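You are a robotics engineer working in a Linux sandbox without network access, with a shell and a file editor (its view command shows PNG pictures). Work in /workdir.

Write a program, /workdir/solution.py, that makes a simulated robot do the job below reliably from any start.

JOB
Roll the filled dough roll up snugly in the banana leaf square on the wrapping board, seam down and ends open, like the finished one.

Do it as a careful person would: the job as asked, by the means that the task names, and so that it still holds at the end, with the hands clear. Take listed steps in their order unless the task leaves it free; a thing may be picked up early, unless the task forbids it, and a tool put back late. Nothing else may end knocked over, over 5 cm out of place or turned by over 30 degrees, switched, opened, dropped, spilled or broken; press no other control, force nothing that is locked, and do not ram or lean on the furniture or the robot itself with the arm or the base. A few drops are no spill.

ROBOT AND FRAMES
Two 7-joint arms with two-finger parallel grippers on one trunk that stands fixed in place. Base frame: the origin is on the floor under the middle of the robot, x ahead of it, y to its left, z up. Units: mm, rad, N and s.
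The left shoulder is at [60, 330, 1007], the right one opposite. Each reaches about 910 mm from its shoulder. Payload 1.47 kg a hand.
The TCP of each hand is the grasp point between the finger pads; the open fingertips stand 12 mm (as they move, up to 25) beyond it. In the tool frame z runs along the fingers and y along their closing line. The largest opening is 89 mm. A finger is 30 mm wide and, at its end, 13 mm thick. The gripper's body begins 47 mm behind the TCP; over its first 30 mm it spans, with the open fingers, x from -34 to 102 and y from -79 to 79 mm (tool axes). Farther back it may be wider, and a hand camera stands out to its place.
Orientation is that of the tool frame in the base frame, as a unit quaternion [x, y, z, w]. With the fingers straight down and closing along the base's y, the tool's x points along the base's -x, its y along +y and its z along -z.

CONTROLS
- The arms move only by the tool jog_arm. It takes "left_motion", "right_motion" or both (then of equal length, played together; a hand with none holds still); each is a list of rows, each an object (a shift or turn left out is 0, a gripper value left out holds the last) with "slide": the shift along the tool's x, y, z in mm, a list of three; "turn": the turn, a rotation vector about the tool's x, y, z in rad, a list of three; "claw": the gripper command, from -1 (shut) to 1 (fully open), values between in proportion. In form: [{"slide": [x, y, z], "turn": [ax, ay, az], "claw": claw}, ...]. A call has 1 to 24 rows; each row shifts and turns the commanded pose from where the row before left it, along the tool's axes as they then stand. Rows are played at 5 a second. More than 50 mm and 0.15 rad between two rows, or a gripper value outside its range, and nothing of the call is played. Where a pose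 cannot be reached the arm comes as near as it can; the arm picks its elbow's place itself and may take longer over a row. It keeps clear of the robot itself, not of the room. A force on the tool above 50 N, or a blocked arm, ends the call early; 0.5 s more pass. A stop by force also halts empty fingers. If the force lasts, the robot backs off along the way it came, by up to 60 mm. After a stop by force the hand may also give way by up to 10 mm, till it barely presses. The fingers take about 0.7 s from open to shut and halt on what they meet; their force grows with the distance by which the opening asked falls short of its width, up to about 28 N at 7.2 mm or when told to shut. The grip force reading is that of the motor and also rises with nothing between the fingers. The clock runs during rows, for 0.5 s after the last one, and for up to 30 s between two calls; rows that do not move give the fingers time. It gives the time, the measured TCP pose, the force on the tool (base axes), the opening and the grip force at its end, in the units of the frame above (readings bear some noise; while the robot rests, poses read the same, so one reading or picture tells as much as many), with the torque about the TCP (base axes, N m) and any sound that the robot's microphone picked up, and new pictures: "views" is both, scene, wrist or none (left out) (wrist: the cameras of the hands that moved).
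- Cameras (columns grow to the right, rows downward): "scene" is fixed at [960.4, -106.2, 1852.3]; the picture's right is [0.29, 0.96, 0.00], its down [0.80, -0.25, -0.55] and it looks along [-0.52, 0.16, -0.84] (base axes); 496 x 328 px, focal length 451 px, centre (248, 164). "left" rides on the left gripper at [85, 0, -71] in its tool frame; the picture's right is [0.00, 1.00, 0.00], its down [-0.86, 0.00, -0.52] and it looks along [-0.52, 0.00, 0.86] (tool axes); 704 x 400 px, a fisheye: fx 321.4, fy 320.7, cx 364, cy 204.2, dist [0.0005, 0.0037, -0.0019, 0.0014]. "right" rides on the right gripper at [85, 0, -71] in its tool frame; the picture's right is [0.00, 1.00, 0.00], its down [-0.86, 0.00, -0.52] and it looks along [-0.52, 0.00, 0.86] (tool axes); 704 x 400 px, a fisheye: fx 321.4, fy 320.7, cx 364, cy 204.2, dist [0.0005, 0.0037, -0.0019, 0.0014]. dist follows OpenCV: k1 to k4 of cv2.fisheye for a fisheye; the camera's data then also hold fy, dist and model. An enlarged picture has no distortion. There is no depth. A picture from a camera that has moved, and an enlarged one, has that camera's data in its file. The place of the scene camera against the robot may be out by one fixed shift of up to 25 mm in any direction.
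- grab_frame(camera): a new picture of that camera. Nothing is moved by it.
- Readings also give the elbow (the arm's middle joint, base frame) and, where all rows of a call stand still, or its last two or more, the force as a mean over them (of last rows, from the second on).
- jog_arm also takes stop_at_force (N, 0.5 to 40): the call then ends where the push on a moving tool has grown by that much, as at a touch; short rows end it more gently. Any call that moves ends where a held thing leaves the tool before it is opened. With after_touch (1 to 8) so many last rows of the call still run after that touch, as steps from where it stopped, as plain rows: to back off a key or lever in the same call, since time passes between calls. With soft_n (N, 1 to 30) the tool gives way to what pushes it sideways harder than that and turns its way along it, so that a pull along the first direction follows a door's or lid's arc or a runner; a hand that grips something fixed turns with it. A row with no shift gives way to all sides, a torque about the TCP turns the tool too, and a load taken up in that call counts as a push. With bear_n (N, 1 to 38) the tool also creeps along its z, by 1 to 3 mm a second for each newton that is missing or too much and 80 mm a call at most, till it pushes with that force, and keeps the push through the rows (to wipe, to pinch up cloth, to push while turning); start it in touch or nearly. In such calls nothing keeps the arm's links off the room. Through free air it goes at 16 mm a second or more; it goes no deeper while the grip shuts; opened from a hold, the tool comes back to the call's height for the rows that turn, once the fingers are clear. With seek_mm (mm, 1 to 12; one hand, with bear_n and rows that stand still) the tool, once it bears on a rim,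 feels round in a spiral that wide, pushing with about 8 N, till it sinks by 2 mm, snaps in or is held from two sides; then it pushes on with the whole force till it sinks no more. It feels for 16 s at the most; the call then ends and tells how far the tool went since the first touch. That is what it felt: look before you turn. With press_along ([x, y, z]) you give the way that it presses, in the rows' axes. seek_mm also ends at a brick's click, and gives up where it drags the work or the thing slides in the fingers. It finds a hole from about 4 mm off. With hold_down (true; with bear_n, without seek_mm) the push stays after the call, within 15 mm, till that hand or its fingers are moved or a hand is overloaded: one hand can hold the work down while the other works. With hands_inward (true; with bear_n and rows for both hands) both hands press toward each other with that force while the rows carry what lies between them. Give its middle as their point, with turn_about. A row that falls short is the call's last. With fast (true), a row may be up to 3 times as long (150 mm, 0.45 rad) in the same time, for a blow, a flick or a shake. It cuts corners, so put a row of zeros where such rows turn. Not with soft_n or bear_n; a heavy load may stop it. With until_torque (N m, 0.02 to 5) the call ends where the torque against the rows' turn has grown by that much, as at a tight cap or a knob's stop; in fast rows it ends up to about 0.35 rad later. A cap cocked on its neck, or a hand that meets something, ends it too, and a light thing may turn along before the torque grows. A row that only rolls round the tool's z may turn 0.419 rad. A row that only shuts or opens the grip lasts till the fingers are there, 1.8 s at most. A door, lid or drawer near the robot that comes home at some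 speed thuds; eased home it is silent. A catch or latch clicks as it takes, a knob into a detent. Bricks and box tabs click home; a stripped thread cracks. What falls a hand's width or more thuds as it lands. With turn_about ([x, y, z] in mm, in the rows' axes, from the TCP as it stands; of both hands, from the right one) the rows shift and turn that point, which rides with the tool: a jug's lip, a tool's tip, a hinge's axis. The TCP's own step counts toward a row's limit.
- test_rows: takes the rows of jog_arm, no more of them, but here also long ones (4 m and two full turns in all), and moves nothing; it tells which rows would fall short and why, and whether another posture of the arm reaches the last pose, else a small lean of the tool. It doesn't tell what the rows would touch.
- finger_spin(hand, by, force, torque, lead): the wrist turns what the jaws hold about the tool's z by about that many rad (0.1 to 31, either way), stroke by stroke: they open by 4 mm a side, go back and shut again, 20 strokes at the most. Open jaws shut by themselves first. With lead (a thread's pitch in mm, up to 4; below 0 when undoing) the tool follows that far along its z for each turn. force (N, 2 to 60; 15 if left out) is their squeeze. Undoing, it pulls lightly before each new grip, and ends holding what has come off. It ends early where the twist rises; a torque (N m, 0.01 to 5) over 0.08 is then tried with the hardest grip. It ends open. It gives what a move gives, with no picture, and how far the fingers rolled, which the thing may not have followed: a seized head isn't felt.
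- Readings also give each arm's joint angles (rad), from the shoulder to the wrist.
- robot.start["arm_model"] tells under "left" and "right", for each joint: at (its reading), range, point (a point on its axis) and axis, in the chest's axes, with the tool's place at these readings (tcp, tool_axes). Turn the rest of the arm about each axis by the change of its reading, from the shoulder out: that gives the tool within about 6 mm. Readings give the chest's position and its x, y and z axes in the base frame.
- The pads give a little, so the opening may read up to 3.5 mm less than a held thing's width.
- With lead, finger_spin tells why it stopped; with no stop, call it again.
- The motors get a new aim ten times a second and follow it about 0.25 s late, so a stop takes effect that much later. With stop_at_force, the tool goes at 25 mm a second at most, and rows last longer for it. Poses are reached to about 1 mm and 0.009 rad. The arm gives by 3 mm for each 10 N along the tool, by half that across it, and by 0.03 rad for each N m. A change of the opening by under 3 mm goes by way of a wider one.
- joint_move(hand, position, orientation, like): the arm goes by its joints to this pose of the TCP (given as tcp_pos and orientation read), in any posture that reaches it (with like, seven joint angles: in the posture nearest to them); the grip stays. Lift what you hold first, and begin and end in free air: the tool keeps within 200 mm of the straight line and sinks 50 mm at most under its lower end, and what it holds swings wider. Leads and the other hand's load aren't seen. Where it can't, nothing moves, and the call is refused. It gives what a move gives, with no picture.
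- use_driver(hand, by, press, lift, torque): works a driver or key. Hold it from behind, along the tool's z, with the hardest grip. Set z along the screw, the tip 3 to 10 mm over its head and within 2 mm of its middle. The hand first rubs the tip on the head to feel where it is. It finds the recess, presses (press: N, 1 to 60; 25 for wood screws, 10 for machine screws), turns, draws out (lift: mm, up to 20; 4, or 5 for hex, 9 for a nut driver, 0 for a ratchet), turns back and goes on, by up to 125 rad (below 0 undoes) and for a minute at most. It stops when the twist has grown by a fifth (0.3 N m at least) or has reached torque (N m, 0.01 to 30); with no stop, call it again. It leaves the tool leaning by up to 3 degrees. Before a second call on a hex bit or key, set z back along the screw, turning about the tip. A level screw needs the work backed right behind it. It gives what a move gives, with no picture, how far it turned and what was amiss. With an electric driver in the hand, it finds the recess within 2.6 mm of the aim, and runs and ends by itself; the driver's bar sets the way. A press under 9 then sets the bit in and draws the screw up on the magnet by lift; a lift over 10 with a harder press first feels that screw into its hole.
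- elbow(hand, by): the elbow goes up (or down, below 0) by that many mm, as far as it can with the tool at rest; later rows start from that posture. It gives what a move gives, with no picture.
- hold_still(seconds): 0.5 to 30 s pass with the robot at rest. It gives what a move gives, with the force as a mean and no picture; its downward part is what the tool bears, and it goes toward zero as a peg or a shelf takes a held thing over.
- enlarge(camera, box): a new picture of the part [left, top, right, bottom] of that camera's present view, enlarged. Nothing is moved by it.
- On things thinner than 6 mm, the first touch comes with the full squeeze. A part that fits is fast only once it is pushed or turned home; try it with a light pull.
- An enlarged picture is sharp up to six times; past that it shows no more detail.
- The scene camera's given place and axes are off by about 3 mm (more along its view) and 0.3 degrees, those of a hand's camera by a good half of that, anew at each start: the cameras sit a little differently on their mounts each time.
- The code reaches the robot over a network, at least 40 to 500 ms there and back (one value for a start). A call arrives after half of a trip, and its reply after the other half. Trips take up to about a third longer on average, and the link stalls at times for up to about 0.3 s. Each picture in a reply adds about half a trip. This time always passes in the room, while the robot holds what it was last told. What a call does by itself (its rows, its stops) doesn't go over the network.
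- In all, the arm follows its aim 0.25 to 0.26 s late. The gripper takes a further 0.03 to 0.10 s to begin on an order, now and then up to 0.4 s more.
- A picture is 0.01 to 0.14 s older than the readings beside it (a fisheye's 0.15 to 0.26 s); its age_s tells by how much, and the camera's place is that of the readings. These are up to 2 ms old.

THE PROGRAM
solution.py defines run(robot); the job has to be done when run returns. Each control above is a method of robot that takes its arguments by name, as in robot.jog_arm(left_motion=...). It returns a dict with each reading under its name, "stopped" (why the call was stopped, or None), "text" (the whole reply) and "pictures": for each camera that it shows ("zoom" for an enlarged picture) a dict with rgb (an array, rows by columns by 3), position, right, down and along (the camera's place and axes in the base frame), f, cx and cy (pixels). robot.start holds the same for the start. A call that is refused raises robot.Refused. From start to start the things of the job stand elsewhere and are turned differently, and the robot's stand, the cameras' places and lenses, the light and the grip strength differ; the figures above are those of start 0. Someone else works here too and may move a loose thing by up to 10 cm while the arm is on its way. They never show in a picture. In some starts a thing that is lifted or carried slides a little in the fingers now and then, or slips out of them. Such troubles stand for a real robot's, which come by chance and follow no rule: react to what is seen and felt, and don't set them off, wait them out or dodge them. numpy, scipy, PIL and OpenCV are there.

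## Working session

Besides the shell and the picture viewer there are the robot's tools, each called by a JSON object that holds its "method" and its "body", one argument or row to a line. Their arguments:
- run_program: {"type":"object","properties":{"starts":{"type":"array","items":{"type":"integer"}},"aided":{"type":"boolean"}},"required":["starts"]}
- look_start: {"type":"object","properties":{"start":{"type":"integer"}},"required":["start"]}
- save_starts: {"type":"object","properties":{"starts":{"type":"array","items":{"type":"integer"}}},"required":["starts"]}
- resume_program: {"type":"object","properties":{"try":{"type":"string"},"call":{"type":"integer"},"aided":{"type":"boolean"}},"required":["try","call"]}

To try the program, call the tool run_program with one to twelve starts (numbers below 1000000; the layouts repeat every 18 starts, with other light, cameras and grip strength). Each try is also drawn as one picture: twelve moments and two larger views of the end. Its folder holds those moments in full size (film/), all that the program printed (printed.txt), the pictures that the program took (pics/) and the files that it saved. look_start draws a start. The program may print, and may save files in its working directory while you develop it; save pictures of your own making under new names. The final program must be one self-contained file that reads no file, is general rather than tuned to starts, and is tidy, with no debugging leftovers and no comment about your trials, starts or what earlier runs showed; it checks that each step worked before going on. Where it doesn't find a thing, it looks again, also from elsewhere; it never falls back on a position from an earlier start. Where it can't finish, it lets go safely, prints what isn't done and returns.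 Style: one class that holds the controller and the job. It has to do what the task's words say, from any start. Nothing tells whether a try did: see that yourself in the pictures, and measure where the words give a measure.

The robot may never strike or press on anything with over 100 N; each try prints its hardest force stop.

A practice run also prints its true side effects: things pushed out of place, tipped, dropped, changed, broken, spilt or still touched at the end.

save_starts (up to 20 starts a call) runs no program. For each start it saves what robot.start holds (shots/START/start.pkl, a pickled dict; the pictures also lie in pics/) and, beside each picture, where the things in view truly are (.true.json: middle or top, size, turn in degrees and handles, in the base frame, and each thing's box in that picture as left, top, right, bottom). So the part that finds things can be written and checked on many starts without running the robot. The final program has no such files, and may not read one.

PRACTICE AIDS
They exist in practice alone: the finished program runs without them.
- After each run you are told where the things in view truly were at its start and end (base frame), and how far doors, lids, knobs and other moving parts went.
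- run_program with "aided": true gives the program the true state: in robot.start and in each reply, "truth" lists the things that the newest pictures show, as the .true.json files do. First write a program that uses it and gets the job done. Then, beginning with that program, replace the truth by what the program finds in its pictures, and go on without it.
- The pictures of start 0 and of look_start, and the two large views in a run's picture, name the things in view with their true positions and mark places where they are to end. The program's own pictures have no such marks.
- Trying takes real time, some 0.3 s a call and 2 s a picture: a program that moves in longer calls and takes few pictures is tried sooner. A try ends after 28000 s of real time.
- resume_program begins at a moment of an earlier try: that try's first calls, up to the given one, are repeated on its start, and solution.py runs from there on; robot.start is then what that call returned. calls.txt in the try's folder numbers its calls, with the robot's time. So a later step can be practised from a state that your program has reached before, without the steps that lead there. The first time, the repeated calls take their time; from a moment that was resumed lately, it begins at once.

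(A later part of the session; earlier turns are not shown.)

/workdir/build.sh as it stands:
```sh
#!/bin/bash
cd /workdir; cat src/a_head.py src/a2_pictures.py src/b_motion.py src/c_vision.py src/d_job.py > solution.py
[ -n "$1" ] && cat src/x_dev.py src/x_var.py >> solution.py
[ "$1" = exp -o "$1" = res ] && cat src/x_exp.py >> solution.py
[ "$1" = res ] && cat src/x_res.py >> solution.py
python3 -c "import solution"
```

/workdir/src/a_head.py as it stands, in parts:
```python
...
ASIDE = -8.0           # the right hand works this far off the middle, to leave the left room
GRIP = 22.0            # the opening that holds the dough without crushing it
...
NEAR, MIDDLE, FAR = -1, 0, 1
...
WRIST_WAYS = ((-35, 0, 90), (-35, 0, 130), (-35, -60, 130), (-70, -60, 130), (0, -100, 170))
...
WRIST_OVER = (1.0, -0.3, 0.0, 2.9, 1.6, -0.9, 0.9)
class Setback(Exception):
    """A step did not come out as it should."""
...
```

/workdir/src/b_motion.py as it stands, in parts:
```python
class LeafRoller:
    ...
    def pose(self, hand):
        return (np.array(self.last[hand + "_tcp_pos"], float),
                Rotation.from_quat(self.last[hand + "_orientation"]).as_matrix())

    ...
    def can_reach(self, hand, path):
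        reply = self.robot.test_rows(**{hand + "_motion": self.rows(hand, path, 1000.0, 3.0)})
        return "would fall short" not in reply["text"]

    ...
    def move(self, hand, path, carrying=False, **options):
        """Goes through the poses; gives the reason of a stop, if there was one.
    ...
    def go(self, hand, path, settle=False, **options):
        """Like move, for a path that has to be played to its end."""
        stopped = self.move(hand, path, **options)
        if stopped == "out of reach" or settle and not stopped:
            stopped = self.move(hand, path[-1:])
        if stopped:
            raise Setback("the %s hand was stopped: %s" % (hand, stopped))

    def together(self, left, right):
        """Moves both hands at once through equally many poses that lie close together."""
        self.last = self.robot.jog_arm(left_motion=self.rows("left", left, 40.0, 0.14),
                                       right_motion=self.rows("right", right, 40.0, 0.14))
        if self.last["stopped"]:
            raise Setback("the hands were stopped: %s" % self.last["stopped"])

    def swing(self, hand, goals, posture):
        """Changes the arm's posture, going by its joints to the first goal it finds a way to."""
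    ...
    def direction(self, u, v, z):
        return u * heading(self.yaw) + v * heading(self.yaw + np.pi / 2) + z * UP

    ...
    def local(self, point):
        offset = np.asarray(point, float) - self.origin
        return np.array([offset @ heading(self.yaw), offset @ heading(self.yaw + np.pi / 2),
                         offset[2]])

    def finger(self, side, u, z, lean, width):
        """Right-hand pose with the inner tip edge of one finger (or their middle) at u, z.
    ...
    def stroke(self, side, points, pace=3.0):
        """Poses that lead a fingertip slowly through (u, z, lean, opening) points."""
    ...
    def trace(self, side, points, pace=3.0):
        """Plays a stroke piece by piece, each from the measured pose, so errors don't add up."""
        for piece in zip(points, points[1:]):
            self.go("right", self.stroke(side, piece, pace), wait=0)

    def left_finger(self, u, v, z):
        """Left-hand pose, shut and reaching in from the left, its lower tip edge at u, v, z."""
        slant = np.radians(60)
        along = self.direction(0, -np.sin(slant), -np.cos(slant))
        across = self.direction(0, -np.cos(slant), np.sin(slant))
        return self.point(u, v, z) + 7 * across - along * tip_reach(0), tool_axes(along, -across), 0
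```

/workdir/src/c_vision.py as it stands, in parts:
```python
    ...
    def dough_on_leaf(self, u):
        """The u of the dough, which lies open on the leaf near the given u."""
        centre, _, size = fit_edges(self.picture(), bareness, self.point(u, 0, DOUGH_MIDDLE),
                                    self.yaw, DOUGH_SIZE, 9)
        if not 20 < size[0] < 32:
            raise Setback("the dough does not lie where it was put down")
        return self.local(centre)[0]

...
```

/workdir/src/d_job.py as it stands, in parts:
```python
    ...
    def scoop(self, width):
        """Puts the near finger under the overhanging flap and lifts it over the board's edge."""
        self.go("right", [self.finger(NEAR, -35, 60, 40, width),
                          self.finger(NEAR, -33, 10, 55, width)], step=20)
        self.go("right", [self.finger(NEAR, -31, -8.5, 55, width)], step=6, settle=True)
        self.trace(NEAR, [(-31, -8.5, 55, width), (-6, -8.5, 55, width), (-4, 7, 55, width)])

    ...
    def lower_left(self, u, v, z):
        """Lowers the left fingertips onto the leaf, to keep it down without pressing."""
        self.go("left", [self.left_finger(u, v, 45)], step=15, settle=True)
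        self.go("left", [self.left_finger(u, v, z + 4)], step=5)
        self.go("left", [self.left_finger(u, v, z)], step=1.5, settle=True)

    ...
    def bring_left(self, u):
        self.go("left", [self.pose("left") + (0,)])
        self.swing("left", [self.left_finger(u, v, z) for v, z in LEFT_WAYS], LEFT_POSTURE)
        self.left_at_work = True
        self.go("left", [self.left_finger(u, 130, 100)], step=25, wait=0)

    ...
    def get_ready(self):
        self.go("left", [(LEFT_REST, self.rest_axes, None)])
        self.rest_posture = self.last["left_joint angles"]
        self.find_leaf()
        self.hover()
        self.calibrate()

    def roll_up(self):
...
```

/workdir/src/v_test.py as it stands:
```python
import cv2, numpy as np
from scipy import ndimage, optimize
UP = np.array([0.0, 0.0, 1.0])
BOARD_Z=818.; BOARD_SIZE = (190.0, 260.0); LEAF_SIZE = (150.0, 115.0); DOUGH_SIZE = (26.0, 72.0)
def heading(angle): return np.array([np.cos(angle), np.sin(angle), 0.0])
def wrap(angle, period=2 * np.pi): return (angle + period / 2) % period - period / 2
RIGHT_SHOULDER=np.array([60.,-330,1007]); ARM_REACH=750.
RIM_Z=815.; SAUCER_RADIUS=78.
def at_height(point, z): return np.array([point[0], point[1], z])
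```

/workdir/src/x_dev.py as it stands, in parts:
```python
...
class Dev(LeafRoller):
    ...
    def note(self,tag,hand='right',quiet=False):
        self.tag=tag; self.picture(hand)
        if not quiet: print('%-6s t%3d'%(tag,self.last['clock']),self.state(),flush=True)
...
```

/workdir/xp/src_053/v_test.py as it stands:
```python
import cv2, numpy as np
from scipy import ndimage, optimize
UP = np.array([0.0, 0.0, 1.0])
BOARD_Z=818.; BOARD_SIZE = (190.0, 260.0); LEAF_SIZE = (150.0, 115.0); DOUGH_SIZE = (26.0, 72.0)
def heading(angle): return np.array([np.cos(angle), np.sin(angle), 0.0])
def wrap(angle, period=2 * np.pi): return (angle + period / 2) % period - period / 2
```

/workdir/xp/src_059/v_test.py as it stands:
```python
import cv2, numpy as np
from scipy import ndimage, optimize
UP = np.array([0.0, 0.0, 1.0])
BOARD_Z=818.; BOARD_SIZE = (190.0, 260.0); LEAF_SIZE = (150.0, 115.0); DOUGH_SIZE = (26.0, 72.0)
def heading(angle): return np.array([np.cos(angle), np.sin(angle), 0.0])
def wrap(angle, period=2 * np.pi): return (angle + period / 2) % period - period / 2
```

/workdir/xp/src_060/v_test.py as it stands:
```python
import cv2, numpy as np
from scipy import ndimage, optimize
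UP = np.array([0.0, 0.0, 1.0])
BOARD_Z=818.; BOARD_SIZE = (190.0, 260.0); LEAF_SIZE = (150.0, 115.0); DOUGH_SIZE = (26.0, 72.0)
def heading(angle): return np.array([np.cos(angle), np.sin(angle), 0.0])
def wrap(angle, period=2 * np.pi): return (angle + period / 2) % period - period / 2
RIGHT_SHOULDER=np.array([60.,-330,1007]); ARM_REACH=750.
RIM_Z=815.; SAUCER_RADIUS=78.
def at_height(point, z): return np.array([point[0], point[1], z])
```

View /workdir/m.png

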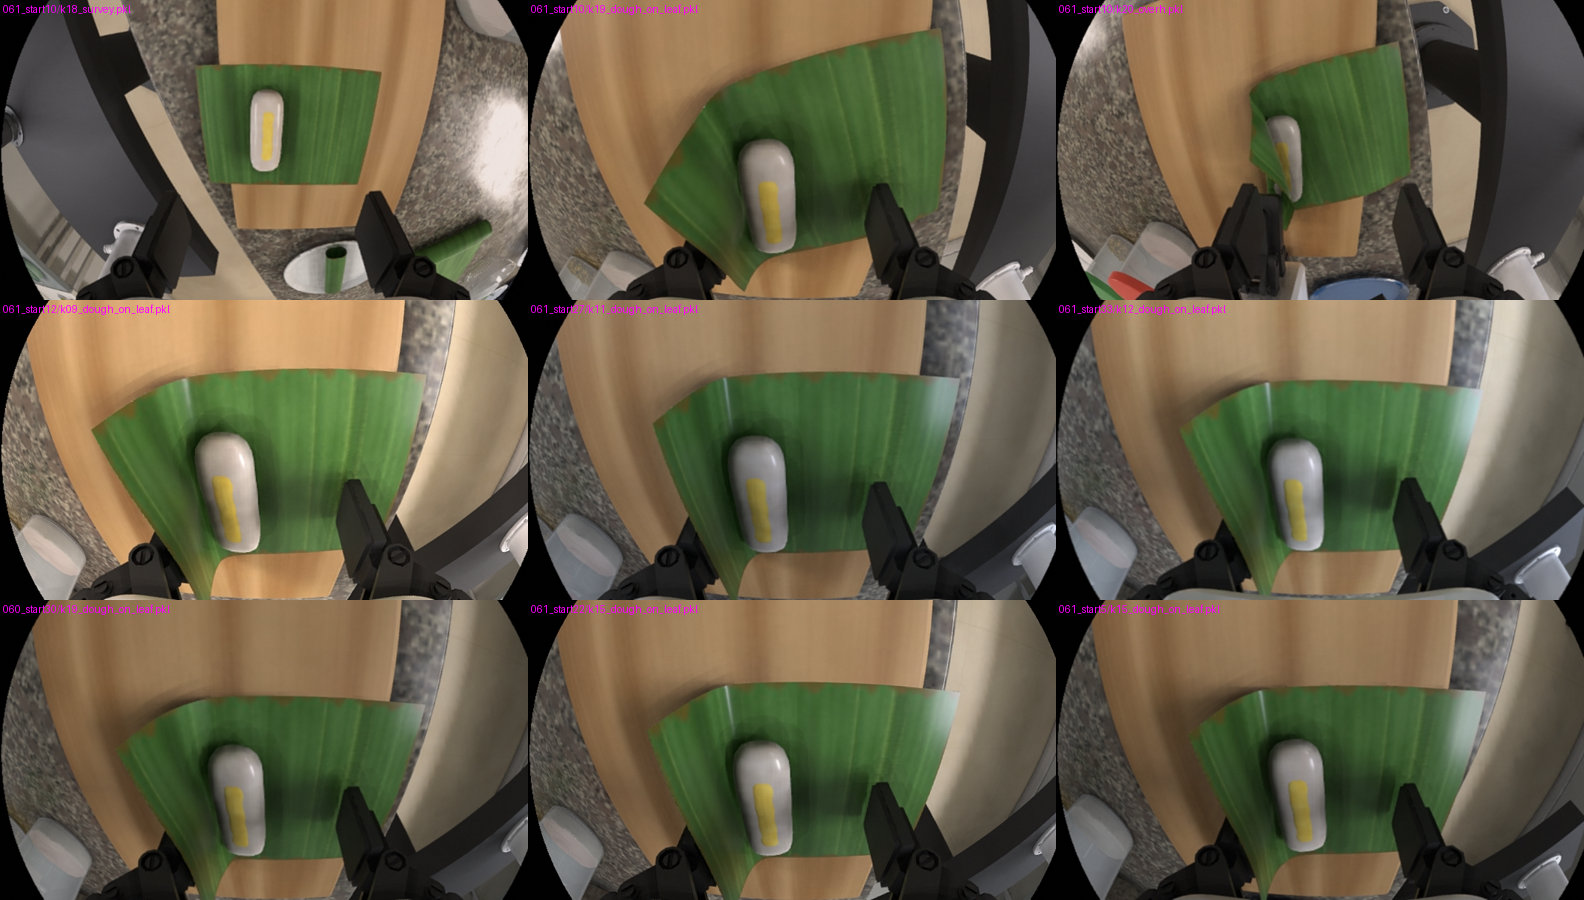

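```bash
cd /workdir && cat > src/x_exp.py <<'EOF'
ARCS={30:[(-47,9,55),(-39,20.5,45),(-29,28,35),(-19,30.5,25),(-12,28,20),(-7,23,18)],
33:[(-49,9,55),(-41,21,45),(-31,30,35),(-20,33,25),(-12,30,20),(-7,23,18)],
36:[(-50,9,55),(-43,22,45),(-32,32,35),(-20,36,25),(-11,32,20),(-6,23,18)]}
class Dev(Dev):
    def brief(self,tag):
        self.note(tag,quiet=True); t=self.T.get('banana leaf square'); d=self.T.get('filled dough roll')
        return '%s top %s D %s |'%(tag,t and round(t['top_z']-818),d and '%.1f t%d'%(self.local(d['centre'])[0],d['tilt']))
    def fold_short_flap(self, c):
        self.go("right", self.stroke(FAR, [(c + 11, 5, 0, GRIP), (c + 15, 5, 0, 40), (c + 17, 6, 0, 70)]))
        c = self.c = self.dough_on_leaf(c); s='c %.1f '%c
        self.go("right", self.stroke(FAR, [(c + 18, 6, 0, 70), (c + 19, 17, 0, 70)]), wait=0)
        self.aside = 0. if M=='S' else ASIDE
        self.go("right", [self.finger(FAR, c + 19, 19, 0, 70)], step=4, wait=0)
        self.trace(FAR, [(c + 19, 19, 0, 70), (c + 13, 24, 0, 70), (c + 3, 23, 0, 70), (c - 5, 20.5, 0, 70)])
        s+=self.brief('fa')
        if M=='P': self.last=self.robot.hold_still(seconds=30)
        self.bring_left(c + 10)
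        self.keep=(c+10,27 if M=='S' else 19,19.5)
        if M=='R':
            self.lower_left(c+8,19,22); self.move('left',[self.left_finger(c+8,19,14)],step=1,stop_at_force=1.5)
            z=self.local(self.pose('left')[0])[2]-self.local(self.left_finger(0,0,0)[0])[2]; s+=' z %.1f '%z; self.keep=(c+8,19,z)
        else: self.lower_left(*self.keep)
        s+=self.brief('fb')
        if M=='Q':
            L=[];R=[]
            for d in np.linspace(0,-16,7)[1:]:
                self.aside=ASIDE+d; R.append(self.finger(FAR,c-5,20.5,0,70)); L.append(self.left_finger(c+10,19+d,19.5))
            self.together(L,R); self.keep=(c+10,3,19.5); s+=self.brief('fq')
        self.go("right", [self.finger(FAR, c - 4, 60, 0, 70)], step=10, wait=2)
        print(s); self.note('overh')
        return c
    def roll_long_flap(self, c):
        self.aside = 0.0
        self.go("right", [self.finger(NEAR, -35, 90, 10, 80)]) if M!='Q' else self.go("right", [self.finger(NEAR, -35, 90, 25, 80)])
        if not self.can_reach("right", [self.finger(NEAR, -33, 10, 55, 80), self.finger(NEAR, -31, -8.5, 55, 80)]):
            position, axes, _ = self.finger(NEAR, 0, 0, 40, 80)
            self.swing("right", [(position + self.direction(*way), axes, 80) for way in WRIST_WAYS], WRIST_OVER)
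        self.scoop(80)
        rel=lambda P:[(c+p[0],)+tuple(p[1:])+(80,)*(4-len(p)) for p in P]
        if M=='S':
            self.trace(NEAR,[(-4,7,55,80)]+rel([(-30,9,55),(-32,16,25,70),(-34,25,0,52),(-34,23,0,37),(-34,20.5,0,28)]))
            self.go('left',[self.left_finger(c+12,64,22),self.left_finger(c+25,95,50)],step=12,wait=2); self.note('left0','left',True)
            self.trace(NEAR,rel([(-34,20.5,0,28),(-30,19.5,0,14),(-21,19.5,0,5)])); self.go('right',[self.pose('right')+(None,)],wait=1); self.note('left1','left',True)
            self.trace(NEAR,rel([(-21,19.5,0,5),(-8,20.5,0,5)])); self.go('right',[self.pose('right')+(None,)],wait=1); self.note('left2','left',True)
            self.trace(NEAR,rel([(-8,20.5,0,5),(-5,21.5,10,40),(-3,22,15,80),(8,21,15,80)]))
        else:
            arc=rel(ARCS[ARC])
            self.trace(NEAR, [(-4, 7, 55, 80)]+arc[:4]); self.note('peak',quiet=True)
            if M=='Q': self.go('left',[self.left_finger(c+10,19,19.5)],step=3,wait=0)
            if M=='R': self.go('left',[self.left_finger(c+10,19,19.5)],step=3,wait=0)
            self.trace(NEAR, arc[3:]); self.note('down',quiet=True)
            lefts = np.linspace((c + 10, 19, 19.5), (c + 12, 64, 20.5), 7)[1:]
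            rights = np.linspace(arc[-1], (c - 5, 22, 15, 80), 7)[1:]
            self.together([self.left_finger(*left) for left in lefts], [self.finger(NEAR, *right) for right in rights])
            self.go("left", [self.left_finger(c + 25, 95, 50)], step=20,wait=2); self.note('left2','left',True)
            self.trace(NEAR, rel([(-5, 22, 15), (3, 22, 15), (8, 21, 15)]+[(13,19.5,15)]*(ARC>33)))
        self.go('right',[self.pose('right')+(None,)],wait=1); self.note('left3','left',True); self.note('let')
    H=[]
    def holding(self):
        self.H.append((sys._getframe(1).f_code.co_name,self.last['right_grip_width'],self.last['right_gripper_force'])); return super().holding()
    def press_flat(self,c): raise Setback('end')
    def work(self):
        try: self.get_ready(); self.roll_up(); print('DONE')
        except Setback as e: print('SETBACK',e)
        print([h[1:] for h in self.H if h[0]!='carry'])
    def survey(self): return LeafRoller.survey(self)
EOF
cat > src/x_var.py <<'EOF'
P=dict(M='P',ARC=36); Q=dict(M='Q',ARC=30); R=dict(M='R',ARC=33); S=dict(M='S')
VARIANTS={12:P,4:P,1:P, 15:Q,2:Q,6:Q, 3:R,16:R, 0:S,5:S,11:S,17:S,-1:S}
EOF
./build.sh exp
```

```text
(no output)
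```

{"method": "run_program", "body": {
  "starts": [12,4,1,15,2,6,3,16,0,5,11,17],
  "aided": true
}}

```text
start 12: the program ran to its end; ended at 250 s after 131 calls; force stops 0; side effects: none; picture: runs/062_start12/film.png
truly, at the start (base frame, mm): banana leaf square middle [590.0, -64.0, 818.0]; filled dough roll middle [419.0, 151.0, 813.0], turned -136.0 degrees; steel mixing bowl middle [580.0, 368.0, 845.0], turned 135.0 degrees; starch tub lid middle [658.0, 163.0, 897.0], turned 135.0 degrees; starch tub middle [658.0, 163.0, 850.0], turned 135.0 degrees; blue saucer middle [388.0, 143.0, 808.0], turned 127.0 degrees; bean tub lid middle [753.0, 279.0, 897.0], turned 135.0 degrees; bean tub middle [753.0, 279.0, 850.0], turned 135.0 degrees; soup spoon middle [725.0, 456.0, 809.0], turned 139.0 degrees; wrapping board middle [592.0, -61.0, 809.0], turned -43.0 degrees
truly, at the end (base frame, mm): banana leaf square middle [564.0, -97.0, 829.0]; filled dough roll middle [563.0, -97.0, 827.0], turned 137.0 degrees; wrapping board middle [592.0, -61.0, 809.0], turned -43.0 degrees; blue saucer middle [388.0, 143.0, 808.0], turned 127.0 degrees; finished leaf roll middle [746.0, -237.0, 815.0], turned -53.0 degrees; white saucer middle [746.0, -237.0, 808.0], turned 135.0 degrees; starch tub lid middle [658.0, 163.0, 897.0], turned 135.0 degrees; starch tub middle [658.0, 163.0, 850.0], turned 135.0 degrees; steel mixing bowl middle [580.0, 368.0, 845.0], turned 135.0 degrees; bean tub lid middle [753.0, 279.0, 897.0], turned 135.0 degrees; bean tub middle [753.0, 279.0, 850.0], turned 135.0 degrees
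variant {'M': 'P', 'ARC': 36}
cal [-3.4  1.4  0. ]
c 72.8 fa top 27 D 72.5 t9 |fb top 26 D 72.5 t9 |
overh  t172 (-21 -60 -2) (88 -62 9) (-19 55 -1) (87 53 11) top 31 D [72.5 -1.7  9. ] y1 t9
let    t203 (57 -61 9) (120 -57 0) (54 54 10) (114 58 1) top 21 D [73.9 -1.8  9. ] y1 t6
grip   t228 (61 -60 11) (119 -58 0) (54 54 3) (118 56 8) top 29 D [73.9 -1.8  9. ] y0 t10
roll t249 c 48.0 w 35 (34 -61 11) (63 -62 4) (25 53 11) (66 57 3) top 32 D [49.8 -2.4  9. ] y0 t2
SETBACK end
[(25.6, 6.7), (25.9, 6.9), (26.4, 14.5)]

start 4: the program ran to its end; ended at 279 s after 152 calls; force stops 0; side effects: none; picture: runs/062_start4/film.png
truly, at the start (base frame, mm): banana leaf square middle [636.0, -62.0, 818.0]; filled dough roll middle [520.0, 202.0, 808.0], turned 119.0 degrees; blue saucer middle [449.0, 140.0, 808.0], turned 139.0 degrees; wrapping board middle [638.0, -59.0, 809.0], turned -44.0 degrees; starch tub lid middle [728.0, 163.0, 897.0], turned 135.0 degrees; steel mixing bowl middle [651.0, 368.0, 845.0], turned 135.0 degrees
truly, at the end (base frame, mm): banana leaf square middle [608.0, -96.0, 828.0]; filled dough roll middle [610.0, -96.0, 827.0], turned -45.0 degrees; wrapping board middle [638.0, -59.0, 809.0], turned -44.0 degrees; blue saucer middle [449.0, 140.0, 808.0], turned 139.0 degrees; finished leaf roll middle [817.0, -237.0, 815.0], turned -53.0 degrees; starch tub lid middle [728.0, 163.0, 897.0], turned 135.0 degrees; white saucer middle [817.0, -237.0, 808.0], turned 135.0 degrees; starch tub middle [728.0, 163.0, 850.0], turned 135.0 degrees; steel mixing bowl middle [651.0, 368.0, 845.0], turned 135.0 degrees; bean tub lid middle [824.0, 279.0, 897.0], turned 135.0 degrees; bean tub middle [824.0, 279.0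, 850.0], turned 135.0 degrees
variant {'M': 'P', 'ARC': 36}
cal [ 1.   1.5 -0. ]
hold [0. 0. 0.] 68.0
c 72.1 fa top 25 D 72.9 t6 |fb top 25 D 72.9 t6 |
overh  t196 (-25 -58 -4) (85 -59 6) (-24 57 -4) (89 55 10) top 29 D [72.9 -1.1  9. ] y1 t6
let    t226 (55 -59 11) (124 -55 6) (50 56 13) (116 61 6) top 19 D [72.9 -1.1  9. ] y1 t6
grip   t258 (60 -60 10) (122 -56 0) (56 55 4) (122 58 0) top 27 D [72.9 -2.5  9. ] y0 t11
roll t278 c 47.5 w 34 (30 -61 6) (64 -63 22) (26 53 4) (66 56 11) top 28 D [50.9 -4.3  9. ] y-1 t3
SETBACK end
[(72.1, 10.9), (25.3, 8.9), (25.6, 7.7), (26.4, 14.8)]

start 1: the program ran to its end; ended at 266 s after 132 calls; force stops 0; side effects: none; picture: runs/062_start1/film.png
truly, at the start (base frame, mm): banana leaf square middle [646.0, 17.0, 818.0]; filled dough roll middle [462.0, 147.0, 813.0], turned 34.0 degrees; blue saucer middle [463.0, 186.0, 808.0], turned 139.0 degrees; wrapping board middle [648.0, 19.0, 809.0], turned -41.0 degrees; starch tub lid middle [728.0, 233.0, 897.0], turned 135.0 degrees; steel mixing bowl middle [651.0, 438.0, 845.0], turned 135.0 degrees; starch tub middle [728.0, 233.0, 850.0], turned 135.0 degrees; finished leaf roll middle [817.0, -166.0, 815.0], turned -53.0 degrees; white saucer middle [817.0, -166.0, 808.0], turned 135.0 degrees
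truly, at the end (base frame, mm): banana leaf square middle [624.0, -16.0, 828.0]; filled dough roll middle [624.0, -17.0, 827.0], turned -42.0 degrees; blue saucer middle [463.0, 186.0, 808.0], turned 139.0 degrees; wrapping board middle [648.0, 19.0, 809.0], turned -41.0 degrees; finished leaf roll middle [817.0, -166.0, 815.0], turned -53.0 degrees; white saucer middle [817.0, -166.0, 808.0], turned 135.0 degrees; starch tub lid middle [728.0, 233.0, 897.0], turned 135.0 degrees; starch tub middle [728.0, 233.0, 850.0], turned 135.0 degrees; steel mixing bowl middle [651.0, 438.0, 845.0], turned 135.0 degrees; bean tub lid middle [824.0, 350.0, 897.0], turned 135.0 degrees; bean tub middle [824.0, 350.0, 850.0], turned 135.0 degrees
variant {'M': 'P', 'ARC': 36}
   refused 0 hover the right arm found no way
cal [-0.5 -2.2 -0. ]
c 75.5 fa top 26 D 75.8 t6 |fb top 26 D 75.8 t6 |
overh  t181 (-22 -61 -2) (88 -61 7) (-22 54 -2) (91 55 9) top 33 D [75.8 -0.9  9. ] y0 t6
let    t215 (61 -61 12) (125 -56 0) (52 54 14) (117 59 1) top 20 D [75.8 -0.9  9. ] y1 t4
grip   t242 (63 -62 8) (123 -58 0) (59 53 3) (121 58 0) top 26 D [76.3 -3.1  9. ] y1 t8
roll t264 c 52.0 w 32 (36 -62 5) (65 -64 8) (33 52 9) (69 56 7) top 28 D [52.9 -3.7  9. ] y-1 t0
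SETBACK end
[(24.5, 6.4), (25.4, 7.0), (26.3, 14.1)]

start 15: the program ran to its end; ended at 242 s after 154 calls; force stops 0; side effects: none; picture: runs/062_start15/film.png
truly, at the start (base frame, mm): banana leaf square middle [614.0, -174.0, 818.0]; filled dough roll middle [342.0, 28.0, 808.0], turned 63.0 degrees; starch tub lid middle [693.0, 57.0, 897.0], turned 135.0 degrees; blue saucer middle [435.0, 4.0, 808.0], turned 135.0 degrees; starch tub middle [693.0, 57.0, 850.0], turned 135.0 degrees; steel mixing bowl middle [615.0, 262.0, 845.0], turned 135.0 degrees; wrapping board middle [616.0, -172.0, 809.0], turned -42.0 degrees; bean tub lid middle [788.0, 173.0, 897.0], turned 135.0 degrees
truly, at the end (base frame, mm): banana leaf square middle [599.0, -220.0, 826.0]; filled dough roll middle [597.0, -216.0, 829.0], turned 140.0 degrees; blue saucer middle [435.0, 4.0, 808.0], turned 135.0 degrees; wrapping board middle [616.0, -172.0, 809.0], turned -42.0 degrees; finished leaf roll middle [781.0, -343.0, 815.0], turned -53.0 degrees; white saucer middle [781.0, -343.0, 808.0], turned 135.0 degrees; starch tub lid middle [693.0, 57.0, 897.0], turned 135.0 degrees; starch tub middle [693.0, 57.0, 850.0], turned 135.0 degrees; steel mixing bowl middle [615.0, 262.0, 845.0], turned 135.0 degrees; bean tub lid middle [788.0, 173.0, 897.0], turned 135.0 degrees; bean tub middle [788.0, 173.0, 850.0], turned 135.0 degrees
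variant {'M': 'Q', 'ARC': 30}
cal [0.6 1.1 0. ]
hold [0. 0. 0.] 68.0
c 74.1 fa top 28 D 71.7 t10 |fb top 27 D 72.4 t5 |fq top 25 D 74.2 t3 |
overh  t166 (-22 -71 -2) (92 -72 10) (-21 44 -2) (86 43 10) top 27 D [ 74.2 -10.    9. ] y1 t3
let    t194 (60 -72 10) (128 -72 32) (57 43 10) (128 43 24) top 32 D [ 74.8 -10.7   9. ] y1 t6
grip   t222 (56 -71 6) (108 -75 11) (55 43 7) (117 40 16) top 27 D [ 73.4 -10.7  10. ] y0 t22
roll t241 c 44.5 w 45 (25 -72 8) (72 -74 9) (21 42 1) (62 44 11) top 25 D [ 50.7 -11.   11. ] y2 t17
SETBACK end
[(72.0, 9.4), (25.5, 8.0), (25.3, 9.2), (26.2, 13.0)]

start 2: the program ran to its end; ended at 275 s after 146 calls; force stops 0; side effects: none; picture: runs/062_start2/film.png
truly, at the start (base frame, mm): banana leaf square middle [638.0, -140.0, 818.0]; filled dough roll middle [450.0, 54.0, 813.0], turned -1.0 degrees; blue saucer middle [448.0, 83.0, 808.0], turned 145.0 degrees; wrapping board middle [640.0, -138.0, 809.0], turned -45.0 degrees; starch tub lid middle [728.0, 92.0, 897.0], turned 135.0 degrees; steel mixing bowl middle [651.0, 297.0, 845.0], turned 135.0 degrees
truly, at the end (base frame, mm): banana leaf square middle [616.0, -175.0, 829.0]; filled dough roll middle [616.0, -176.0, 827.0], turned -44.0 degrees; wrapping board middle [640.0, -138.0, 809.0], turned -45.0 degrees; blue saucer middle [448.0, 83.0, 808.0], turned 145.0 degrees; finished leaf roll middle [817.0, -308.0, 815.0], turned -53.0 degrees; white saucer middle [817.0, -308.0, 808.0], turned 135.0 degrees; starch tub lid middle [728.0, 92.0, 897.0], turned 135.0 degrees; starch tub middle [728.0, 92.0, 850.0], turned 135.0 degrees; steel mixing bowl middle [651.0, 297.0, 845.0], turned 135.0 degrees; bean tub lid middle [824.0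, 209.0, 897.0], turned 135.0 degrees; bean tub middle [824.0, 209.0, 850.0], turned 135.0 degrees
variant {'M': 'Q', 'ARC': 30}
cal [-2.3 -0.2  0. ]
   hold? False 22.1 0.1 None t 58.6
The dough is not in the hand; looking for it again.
c 72.9 fa top 26 D 72.4 t7 |fb top 25 D 72.4 t7 |fq top 25 D 71.0 t8 |
overh  t183 (-25 -59 -2) (84 -67 8) (-15 56 -1) (89 47 6) top 29 D [71. -8.  9.] y-2 t8
let    t218 (50 -65 13) (112 -63 6) (52 51 10) (110 52 5) top 23 D [71. -8.  9.] y-2 t7
grip   t250 (60 -67 10) (113 -67 0) (57 48 11) (118 49 0) top 28 D [ 73.1 -10.1   9. ] y2 t10
roll t273 c 50.5 w 31 (33 -66 10) (64 -69 9) (36 49 12) (70 50 4) top 26 D [ 51.9 -10.1   9. ] y1 t3
SETBACK end
[(25.0, 7.8), (25.6, 9.1), (25.2, 7.2), (26.5, 12.7)]

start 6: the program ran to its end; ended at 218 s after 131 calls; force stops 0; side effects: none; picture: runs/062_start6/film.png
truly, at the start (base frame, mm): banana leaf square middle [628.0, -74.0, 818.0]; filled dough roll middle [356.0, 176.0, 808.0], turned -162.0 degrees; blue saucer middle [435.0, 74.0, 808.0], turned 135.0 degrees; wrapping board middle [630.0, -72.0, 809.0], turned -47.0 degrees; starch tub lid middle [693.0, 127.0, 897.0], turned 135.0 degrees; steel mixing bowl middle [615.0, 332.0, 845.0], turned 135.0 degrees; starch tub middle [693.0, 127.0, 850.0], turned 135.0 degrees; finished leaf roll middle [781.0, -272.0, 815.0], turned -53.0 degrees; white saucer middle [781.0, -272.0, 808.0], turned 135.0 degrees
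truly, at the end (base frame, mm): banana leaf square middle [614.0, -95.0, 830.0]; wrapping board middle [630.0, -72.0, 809.0], turned -47.0 degrees; blue saucer middle [435.0, 74.0, 808.0], turned 135.0 degrees; starch tub lid middle [693.0, 127.0, 897.0], turned 135.0 degrees; starch tub middle [693.0, 127.0, 850.0], turned 135.0 degrees; finished leaf roll middle [781.0, -272.0, 815.0], turned -53.0 degrees; white saucer middle [781.0, -272.0, 808.0], turned 135.0 degrees; steel mixing bowl middle [615.0, 332.0, 845.0], turned 135.0 degrees; bean tub lid middle [788.0, 244.0, 897.0], turned 135.0 degrees; bean tub middle [788.0, 244.0, 850.0], turned 135.0 degrees
variant {'M': 'Q', 'ARC': 30}
cal [-1.2  0.3  0. ]
   STOP t53 stopped in row 9 (right hand): the held thing left the tool; the comma carry lay_dough
   hold? False 21.5 0.0 stopped in row 9 (right hand): the held thing left the tool; t 53.2
   hold? False 21.5 0.0 stopped in row 9 (right hand): the held thing left the tool; t 53.2
The dough is not in the hand; looking for it again.
c 71.2 fa top 34 D 68.8 t12 |fb top 23 D 71.0 t3 |fq top 24 D 72.0 t1 |
overh  t162 (-20 -63 -1) (88 -68 10) (-14 52 0) (87 47 9) top 24 D [ 72.7 -11.1   9. ] y0 t2
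let    t192 (48 -64 13) (106 -64 11) (52 50 5) (107 51 9) top 21 D [73.3 -8.9  9. ] y-5 t6
grip   t215 (58 -66 13) (111 -65 0) (54 48 10) (112 50 0) top 28 D [ 72.7 -11.1  11. ] y-2 t29
   STOP t217 stopped in row 2 (right hand): the held thing left the tool; the comma carry set_on_seam
   hold? False 21.0 0.0 stopped in row 2 (right hand): the held thing left the tool; t 217.5
   hold? False 21.0 0.0 stopped in row 2 (right hand): the held thing left the tool; t 217.5
SETBACK the roll slipped from the fingers
[(25.6, 10.5), (21.5, 0.0), (25.6, 10.7), (25.6, 8.2), (24.9, 11.4), (21.0, 0.0)]

start 3: the program ran to its end; ended at 217 s after 130 calls; force stops 0; side effects: none; picture: runs/062_start3/film.png
truly, at the start (base frame, mm): banana leaf square middle [662.0, -61.0, 818.0]; filled dough roll middle [514.0, 119.0, 813.0], turned 112.0 degrees; blue saucer middle [489.0, 130.0, 808.0], turned 115.0 degrees; wrapping board middle [664.0, -59.0, 809.0], turned -44.0 degrees; starch tub lid middle [728.0, 163.0, 897.0], turned 135.0 degrees
truly, at the end (base frame, mm): banana leaf square middle [637.0, -95.0, 829.0]; filled dough roll middle [635.0, -94.0, 827.0], turned -43.0 degrees; wrapping board middle [664.0, -59.0, 809.0], turned -44.0 degrees; blue saucer middle [489.0, 130.0, 808.0], turned 115.0 degrees; starch tub lid middle [728.0, 163.0, 897.0], turned 135.0 degrees; finished leaf roll middle [817.0, -237.0, 815.0], turned -53.0 degrees; starch tub middle [728.0, 163.0, 850.0], turned 135.0 degrees; white saucer middle [817.0, -237.0, 808.0], turned 135.0 degrees; steel mixing bowl middle [651.0, 368.0, 845.0], turned 135.0 degrees; bean tub lid middle [824.0, 279.0, 897.0], turned 135.0 degrees; bean tub middle [824.0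, 279.0, 850.0], turned 135.0 degrees
variant {'M': 'R', 'ARC': 33}
cal [ 0.5 -1.1 -0. ]
c 73.0 fa top 32 D 72.4 t5 | z 17.7 fb top 25 D 73.8 t3 |
overh  t137 (-19 -56 -1) (85 -62 8) (-13 59 0) (90 53 6) top 29 D [73.1 -3.6  9. ] y-1 t3
let    t167 (53 -62 14) (112 -59 9) (49 53 7) (106 56 9) top 21 D [73.9 -1.5  9. ] y-1 t0
grip   t196 (60 -63 11) (110 -61 0) (56 52 13) (111 54 0) top 29 D [73.8 -2.9 12. ] y1 t22
roll t216 c 49.5 w 29 (37 -62 10) (65 -64 9) (32 52 13) (66 55 7) top 27 D [51.2 -2.5  9. ] y1 t9
SETBACK end
[(25.5, 10.7), (25.2, 8.0), (25.9, 16.1)]

start 16: the program ran to its end; ended at 283 s after 150 calls; force stops 0; side effects: none; picture: runs/062_start16/film.png
truly, at the start (base frame, mm): banana leaf square middle [567.0, -65.0, 818.0]; filled dough roll middle [495.0, 193.0, 813.0], turned -121.0 degrees; blue saucer middle [460.0, 205.0, 808.0], turned 133.0 degrees; starch tub lid middle [658.0, 163.0, 897.0], turned 135.0 degrees; steel mixing bowl middle [580.0, 368.0, 845.0], turned 135.0 degrees; starch tub middle [658.0, 163.0, 850.0], turned 135.0 degrees; bean tub lid middle [753.0, 279.0, 897.0], turned 135.0 degrees; wrapping board middle [569.0, -63.0, 809.0], turned -47.0 degrees; bean tub middle [753.0, 279.0, 850.0], turned 135.0 degrees
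truly, at the end (base frame, mm): banana leaf square middle [542.0, -96.0, 829.0]; filled dough roll middle [540.0, -94.0, 827.0], turned 133.0 degrees; wrapping board middle [569.0, -63.0, 809.0], turned -47.0 degrees; blue saucer middle [460.0, 205.0, 808.0], turned 133.0 degrees; starch tub lid middle [658.0, 163.0, 897.0], turned 135.0 degrees; starch tub middle [658.0, 163.0, 850.0], turned 135.0 degrees; finished leaf roll middle [746.0, -237.0, 815.0], turned -53.0 degrees; white saucer middle [746.0, -237.0, 808.0], turned 135.0 degrees; steel mixing bowl middle [580.0, 368.0, 845.0], turned 135.0 degrees; bean tub lid middle [753.0, 279.0, 897.0], turned 135.0 degrees; bean tub middle [753.0, 279.0, 850.0], turned 135.0 degrees
variant {'M': 'R', 'ARC': 33}
cal [-0.4 -0.8 -0. ]
   hold? False 22.1 0.2 None t 49.4
The dough is not in the hand; looking for it again.
c 73.9 fa top 26 D 73.6 t2 | z 18.3 fb top 24 D 72.9 t3 |
overh  t194 (-15 -64 0) (87 -61 9) (-18 51 -1) (88 55 9) top 30 D [72.9 -1.   9. ] y1 t4
let    t228 (55 -62 15) (115 -60 8) (51 53 13) (110 55 7) top 20 D [73.6 -0.2  9. ] y2 t3
grip   t258 (61 -62 13) (117 -61 0) (56 51 3) (116 53 0) top 25 D [74.4 -2.3  9. ] y0 t13
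roll t281 c 51.0 w 33 (38 -64 10) (69 -61 4) (30 50 8) (66 53 11) top 27 D [52.5 -2.4  9. ] y0 t5
SETBACK end
[(25.6, 12.8), (25.2, 12.6), (25.6, 8.5), (25.5, 16.9)]

start 0: the program ran to its end; ended at 183 s after 109 calls; force stops 0; side effects: leaf square is still touched; picture: runs/062_start0/film.png
truly, at the start (base frame, mm): banana leaf square middle [597.0, 21.0, 818.0]; filled dough roll middle [439.0, 258.0, 813.0], turned -118.0 degrees; blue saucer middle [428.0, 241.0, 808.0], turned 124.0 degrees; starch tub lid middle [658.0, 233.0, 897.0], turned 135.0 degrees; starch tub middle [658.0, 233.0, 850.0], turned 135.0 degrees; steel mixing bowl middle [580.0, 438.0, 845.0], turned 135.0 degrees; wrapping board middle [599.0, 23.0, 809.0], turned -45.0 degrees; bean tub lid middle [753.0, 350.0, 897.0], turned 135.0 degrees
truly, at the end (base frame, mm): banana leaf square middle [654.0, 19.0, 818.0]; filled dough roll middle [636.0, 20.0, 827.0], turned -82.0 degrees; wrapping board middle [599.0, 23.0, 809.0], turned -45.0 degrees; finished leaf roll middle [746.0, -166.0, 815.0], turned -53.0 degrees; white saucer middle [746.0, -166.0, 808.0], turned 135.0 degrees; starch tub middle [658.0, 233.0, 850.0], turned 135.0 degrees; starch tub lid middle [658.0, 233.0, 897.0], turned 135.0 degrees; blue saucer middle [428.0, 241.0, 808.0], turned 124.0 degrees; bean tub middle [753.0, 350.0, 850.0], turned 135.0 degrees; bean tub lid middle [753.0, 350.0, 897.0], turned 135.0 degrees; steel mixing bowl middle [580.0, 438.0, 845.0], turned 135.0 degrees; banana leaf middle [1042.0, -144.0, 808.0]; banana leaf middle [1056.0, -125.0, 801.0]
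variant {'M': 'S'}
cal [ 0.  -0.4 -0. ]
   STOP t136 stopped in row 4 (right hand): the held thing left the tool; the comma carry pick_dough
   hold? False 21.6 0.1 stopped in row 4 (right hand): the held thing left the tool; t 136.9
   hold? False 21.6 0.1 stopped in row 4 (right hand): the held thing left the tool; t 136.9
The dough is not in the hand; looking for it again.
   STOP t182 out of reach go slide_leaf
   REACH right [82.  9.  0.] [0.517, 1.522, -0.073, -0.07, 0.073, 1.689, 0.318] go
   STOP t183 out of reach go slide_leaf
   REACH right [82.  9.  0.] [0.518, 1.52, -0.073, -0.07, 0.073, 1.689, 0.318] go
SETBACK the right hand was stopped: out of reach
[(25.7, 10.5), (25.8, 10.4), (25.8, 10.3), (25.7, 8.8), (21.6, 0.1), (25.5, 10.4)]

start 5: the program ran to its end; ended at 275 s after 154 calls; force stops 0; side effects: none; picture: runs/062_start5/film.png
truly, at the start (base frame, mm): banana leaf square middle [652.0, -128.0, 818.0]; filled dough roll middle [389.0, -14.0, 808.0], turned -65.0 degrees; blue saucer middle [470.0, 39.0, 808.0], turned 135.0 degrees; starch tub lid middle [728.0, 92.0, 897.0], turned 135.0 degrees; steel mixing bowl middle [651.0, 297.0, 845.0], turned 135.0 degrees; starch tub middle [728.0, 92.0, 850.0], turned 135.0 degrees
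truly, at the end (base frame, mm): banana leaf square middle [620.0, -176.0, 827.0]; filled dough roll middle [630.0, -162.0, 827.0], turned 142.0 degrees; blue saucer middle [470.0, 39.0, 808.0], turned 135.0 degrees; wrapping board middle [654.0, -125.0, 809.0], turned -38.0 degrees; finished leaf roll middle [817.0, -308.0, 815.0], turned -53.0 degrees; white saucer middle [817.0, -308.0, 808.0], turned 135.0 degrees; starch tub lid middle [728.0, 92.0, 897.0], turned 135.0 degrees; starch tub middle [728.0, 92.0, 850.0], turned 135.0 degrees; steel mixing bowl middle [651.0, 297.0, 845.0], turned 135.0 degrees; bean tub lid middle [824.0, 209.0, 897.0], turned 135.0 degrees; bean tub middle [824.0, 209.0, 850.0], turned 135.0 degrees
variant {'M': 'S'}
cal [ 0.4 -0.3  0. ]
hold [0. 0. 0.] 68.0
c 71.8 fa top 26 D 72.0 t6 |fb top 27 D 72.0 t5 |
overh  t182 (-20 -60 -2) (86 -61 11) (-18 55 -1) (87 53 5) top 35 D [72.  -2.7  9. ] y1 t5
let    t224 (47 -62 10) (127 -63 15) (52 54 5) (128 53 19) top 20 D [72.  -2.7  9. ] y1 t5
grip   t250 (58 -61 13) (128 -64 2) (59 53 12) (132 51 0) top 22 D [72.6 -3.5  9. ] y0 t8
roll t273 c 35.0 w 69 (-8 -64 -17) (72 -61 11) (-13 50 -18) (70 54 11) top 30 D [52.6 -3.9  9. ] y0 t6
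SETBACK the roll has come open
[(71.8, 9.9), (25.4, 9.6), (25.6, 7.1), (25.8, 14.8)]

start 11: the program ran to its end; ended at 205 s after 133 calls; force stops 0; side effects: none; picture: runs/062_start11/film.png
truly, at the start (base frame, mm): banana leaf square middle [629.0, -87.0, 818.0]; filled dough roll middle [487.0, 124.0, 813.0], turned -126.0 degrees; blue saucer middle [479.0, 155.0, 808.0], turned 153.0 degrees; starch tub lid middle [693.0, 127.0, 897.0], turned 135.0 degrees; steel mixing bowl middle [615.0, 332.0, 845.0], turned 135.0 degrees; starch tub middle [693.0, 127.0, 850.0], turned 135.0 degrees; bean tub lid middle [788.0, 244.0, 897.0], turned 135.0 degrees; wrapping board middle [631.0, -85.0, 809.0], turned -44.0 degrees; bean tub middle [788.0, 244.0, 850.0], turned 135.0 degrees
truly, at the end (base frame, mm): banana leaf square middle [589.0, -134.0, 829.0]; filled dough roll middle [601.0, -117.0, 827.0], turned 135.0 degrees; wrapping board middle [631.0, -85.0, 809.0], turned -44.0 degrees; blue saucer middle [479.0, 155.0, 808.0], turned 153.0 degrees; starch tub lid middle [693.0, 127.0, 897.0], turned 135.0 degrees; starch tub middle [693.0, 127.0, 850.0], turned 135.0 degrees; finished leaf roll middle [781.0, -272.0, 815.0], turned -53.0 degrees; white saucer middle [781.0, -272.0, 808.0], turned 135.0 degrees; steel mixing bowl middle [615.0, 332.0, 845.0], turned 135.0 degrees; bean tub lid middle [788.0, 244.0, 897.0], turned 135.0 degrees; bean tub middle [788.0, 244.0, 850.0], turned 135.0 degrees
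variant {'M': 'S'}
cal [-2.5  0.4  0. ]
c 76.5 fa top 29 D 76.0 t1 |fb top 29 D 76.7 t1 |
overh  t129 (-20 -61 -1) (91 -61 12) (-20 53 -1) (91 54 4) top 36 D [76.7 -1.2  9. ] y2 t1
let    t164 (52 -62 8) (129 -61 13) (51 53 8) (127 54 16) top 19 D [77.5 -0.5  9. ] y2 t2
grip   t186 (64 -61 11) (139 -59 5) (62 54 8) (137 56 8) top 19 D [76.8  0.2  9. ] y0 t12
roll t204 c 33.0 w 68 (-4 -64 1) (70 -61 7) (-3 51 7) (69 54 10) top 29 D [52.  -1.8  9. ] y0 t3
SETBACK the roll has come open
[(25.6, 11.1), (25.2, 6.7), (26.0, 14.7)]

start 17: the program ran to its end; ended at 208 s after 132 calls; force stops 0; side effects: none; picture: runs/062_start17/film.png
truly, at the start (base frame, mm): banana leaf square middle [532.0, -34.0, 818.0]; filled dough roll middle [369.0, 200.0, 813.0], turned -43.0 degrees; wrapping board middle [534.0, -32.0, 809.0], turned -45.0 degrees; blue saucer middle [369.0, 200.0, 808.0], turned 137.0 degrees; finished leaf roll middle [710.0, -202.0, 815.0], turned -53.0 degrees; white saucer middle [711.0, -202.0, 808.0], turned 135.0 degrees; starch tub lid middle [622.0, 198.0, 897.0], turned 135.0 degrees; starch tub middle [622.0, 198.0, 850.0], turned 135.0 degrees; steel mixing bowl middle [544.0, 403.0, 845.0], turned 135.0 degrees
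truly, at the end (base frame, mm): banana leaf square middle [488.0, -83.0, 822.0]; filled dough roll middle [505.0, -64.0, 827.0], turned 135.0 degrees; wrapping board middle [534.0, -32.0, 809.0], turned -45.0 degrees; blue saucer middle [369.0, 200.0, 808.0], turned 137.0 degrees; finished leaf roll middle [710.0, -202.0, 815.0], turned -53.0 degrees; white saucer middle [711.0, -202.0, 808.0], turned 135.0 degrees; starch tub lid middle [622.0, 198.0, 897.0], turned 135.0 degrees; starch tub middle [622.0, 198.0, 850.0], turned 135.0 degrees; steel mixing bowl middle [544.0, 403.0, 845.0], turned 135.0 degrees; bean tub lid middle [718.0, 315.0, 897.0], turned 135.0 degrees; bean tub middle [718.0, 315.0, 850.0], turned 135.0 degrees
variant {'M': 'S'}
cal [0.3 0.  0. ]
c 71.9 fa top 35 D 70.4 t7 |fb top 36 D 71.1 t3 |
overh  t126 (-16 -63 -1) (89 -59 12) (-20 53 -1) (84 55 6) top 35 D [72.6 -0.7  9. ] y2 t3
let    t162 (51 -61 9) (128 -58 24) (47 54 9) (123 56 27) top 28 D [72.6 -0.7  9. ] y2 t3
grip   t188 (58 -59 12) (127 -63 12) (59 55 9) (135 50 0) top 24 D [72.6 -0.7  9. ] y0 t8
roll t208 c 27.5 w 79 (-23 -65 -22) (74 -58 9) (-29 50 -26) (63 57 9) top 23 D [52.8 -2.2  9. ] y0 t2
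SETBACK the roll has come open
[(25.3, 8.3), (25.5, 9.3), (25.6, 12.3)]
```

```bash
cd /workdir && python3 pv.py '062_start12,062_start4,062_start1,062_start15,062_start2,062_start6,062_start3,062_start16' overh,down,left2,left3,see_roll,roll && cp m.png m1.png && python3 pv.py '062_start5,062_start11,062_start17' overh,left0,left1,left2,left3,roll && python3 -c "
from PIL import Image
a=Image.open('m1.png');b=Image.open('m.png');N=Image.new('RGB',(a.width,a.height+b.height));N.paste(a,(0,0));N.paste(b,(0,a.height));N.save('m.png')"
```

```text
(no output)
```

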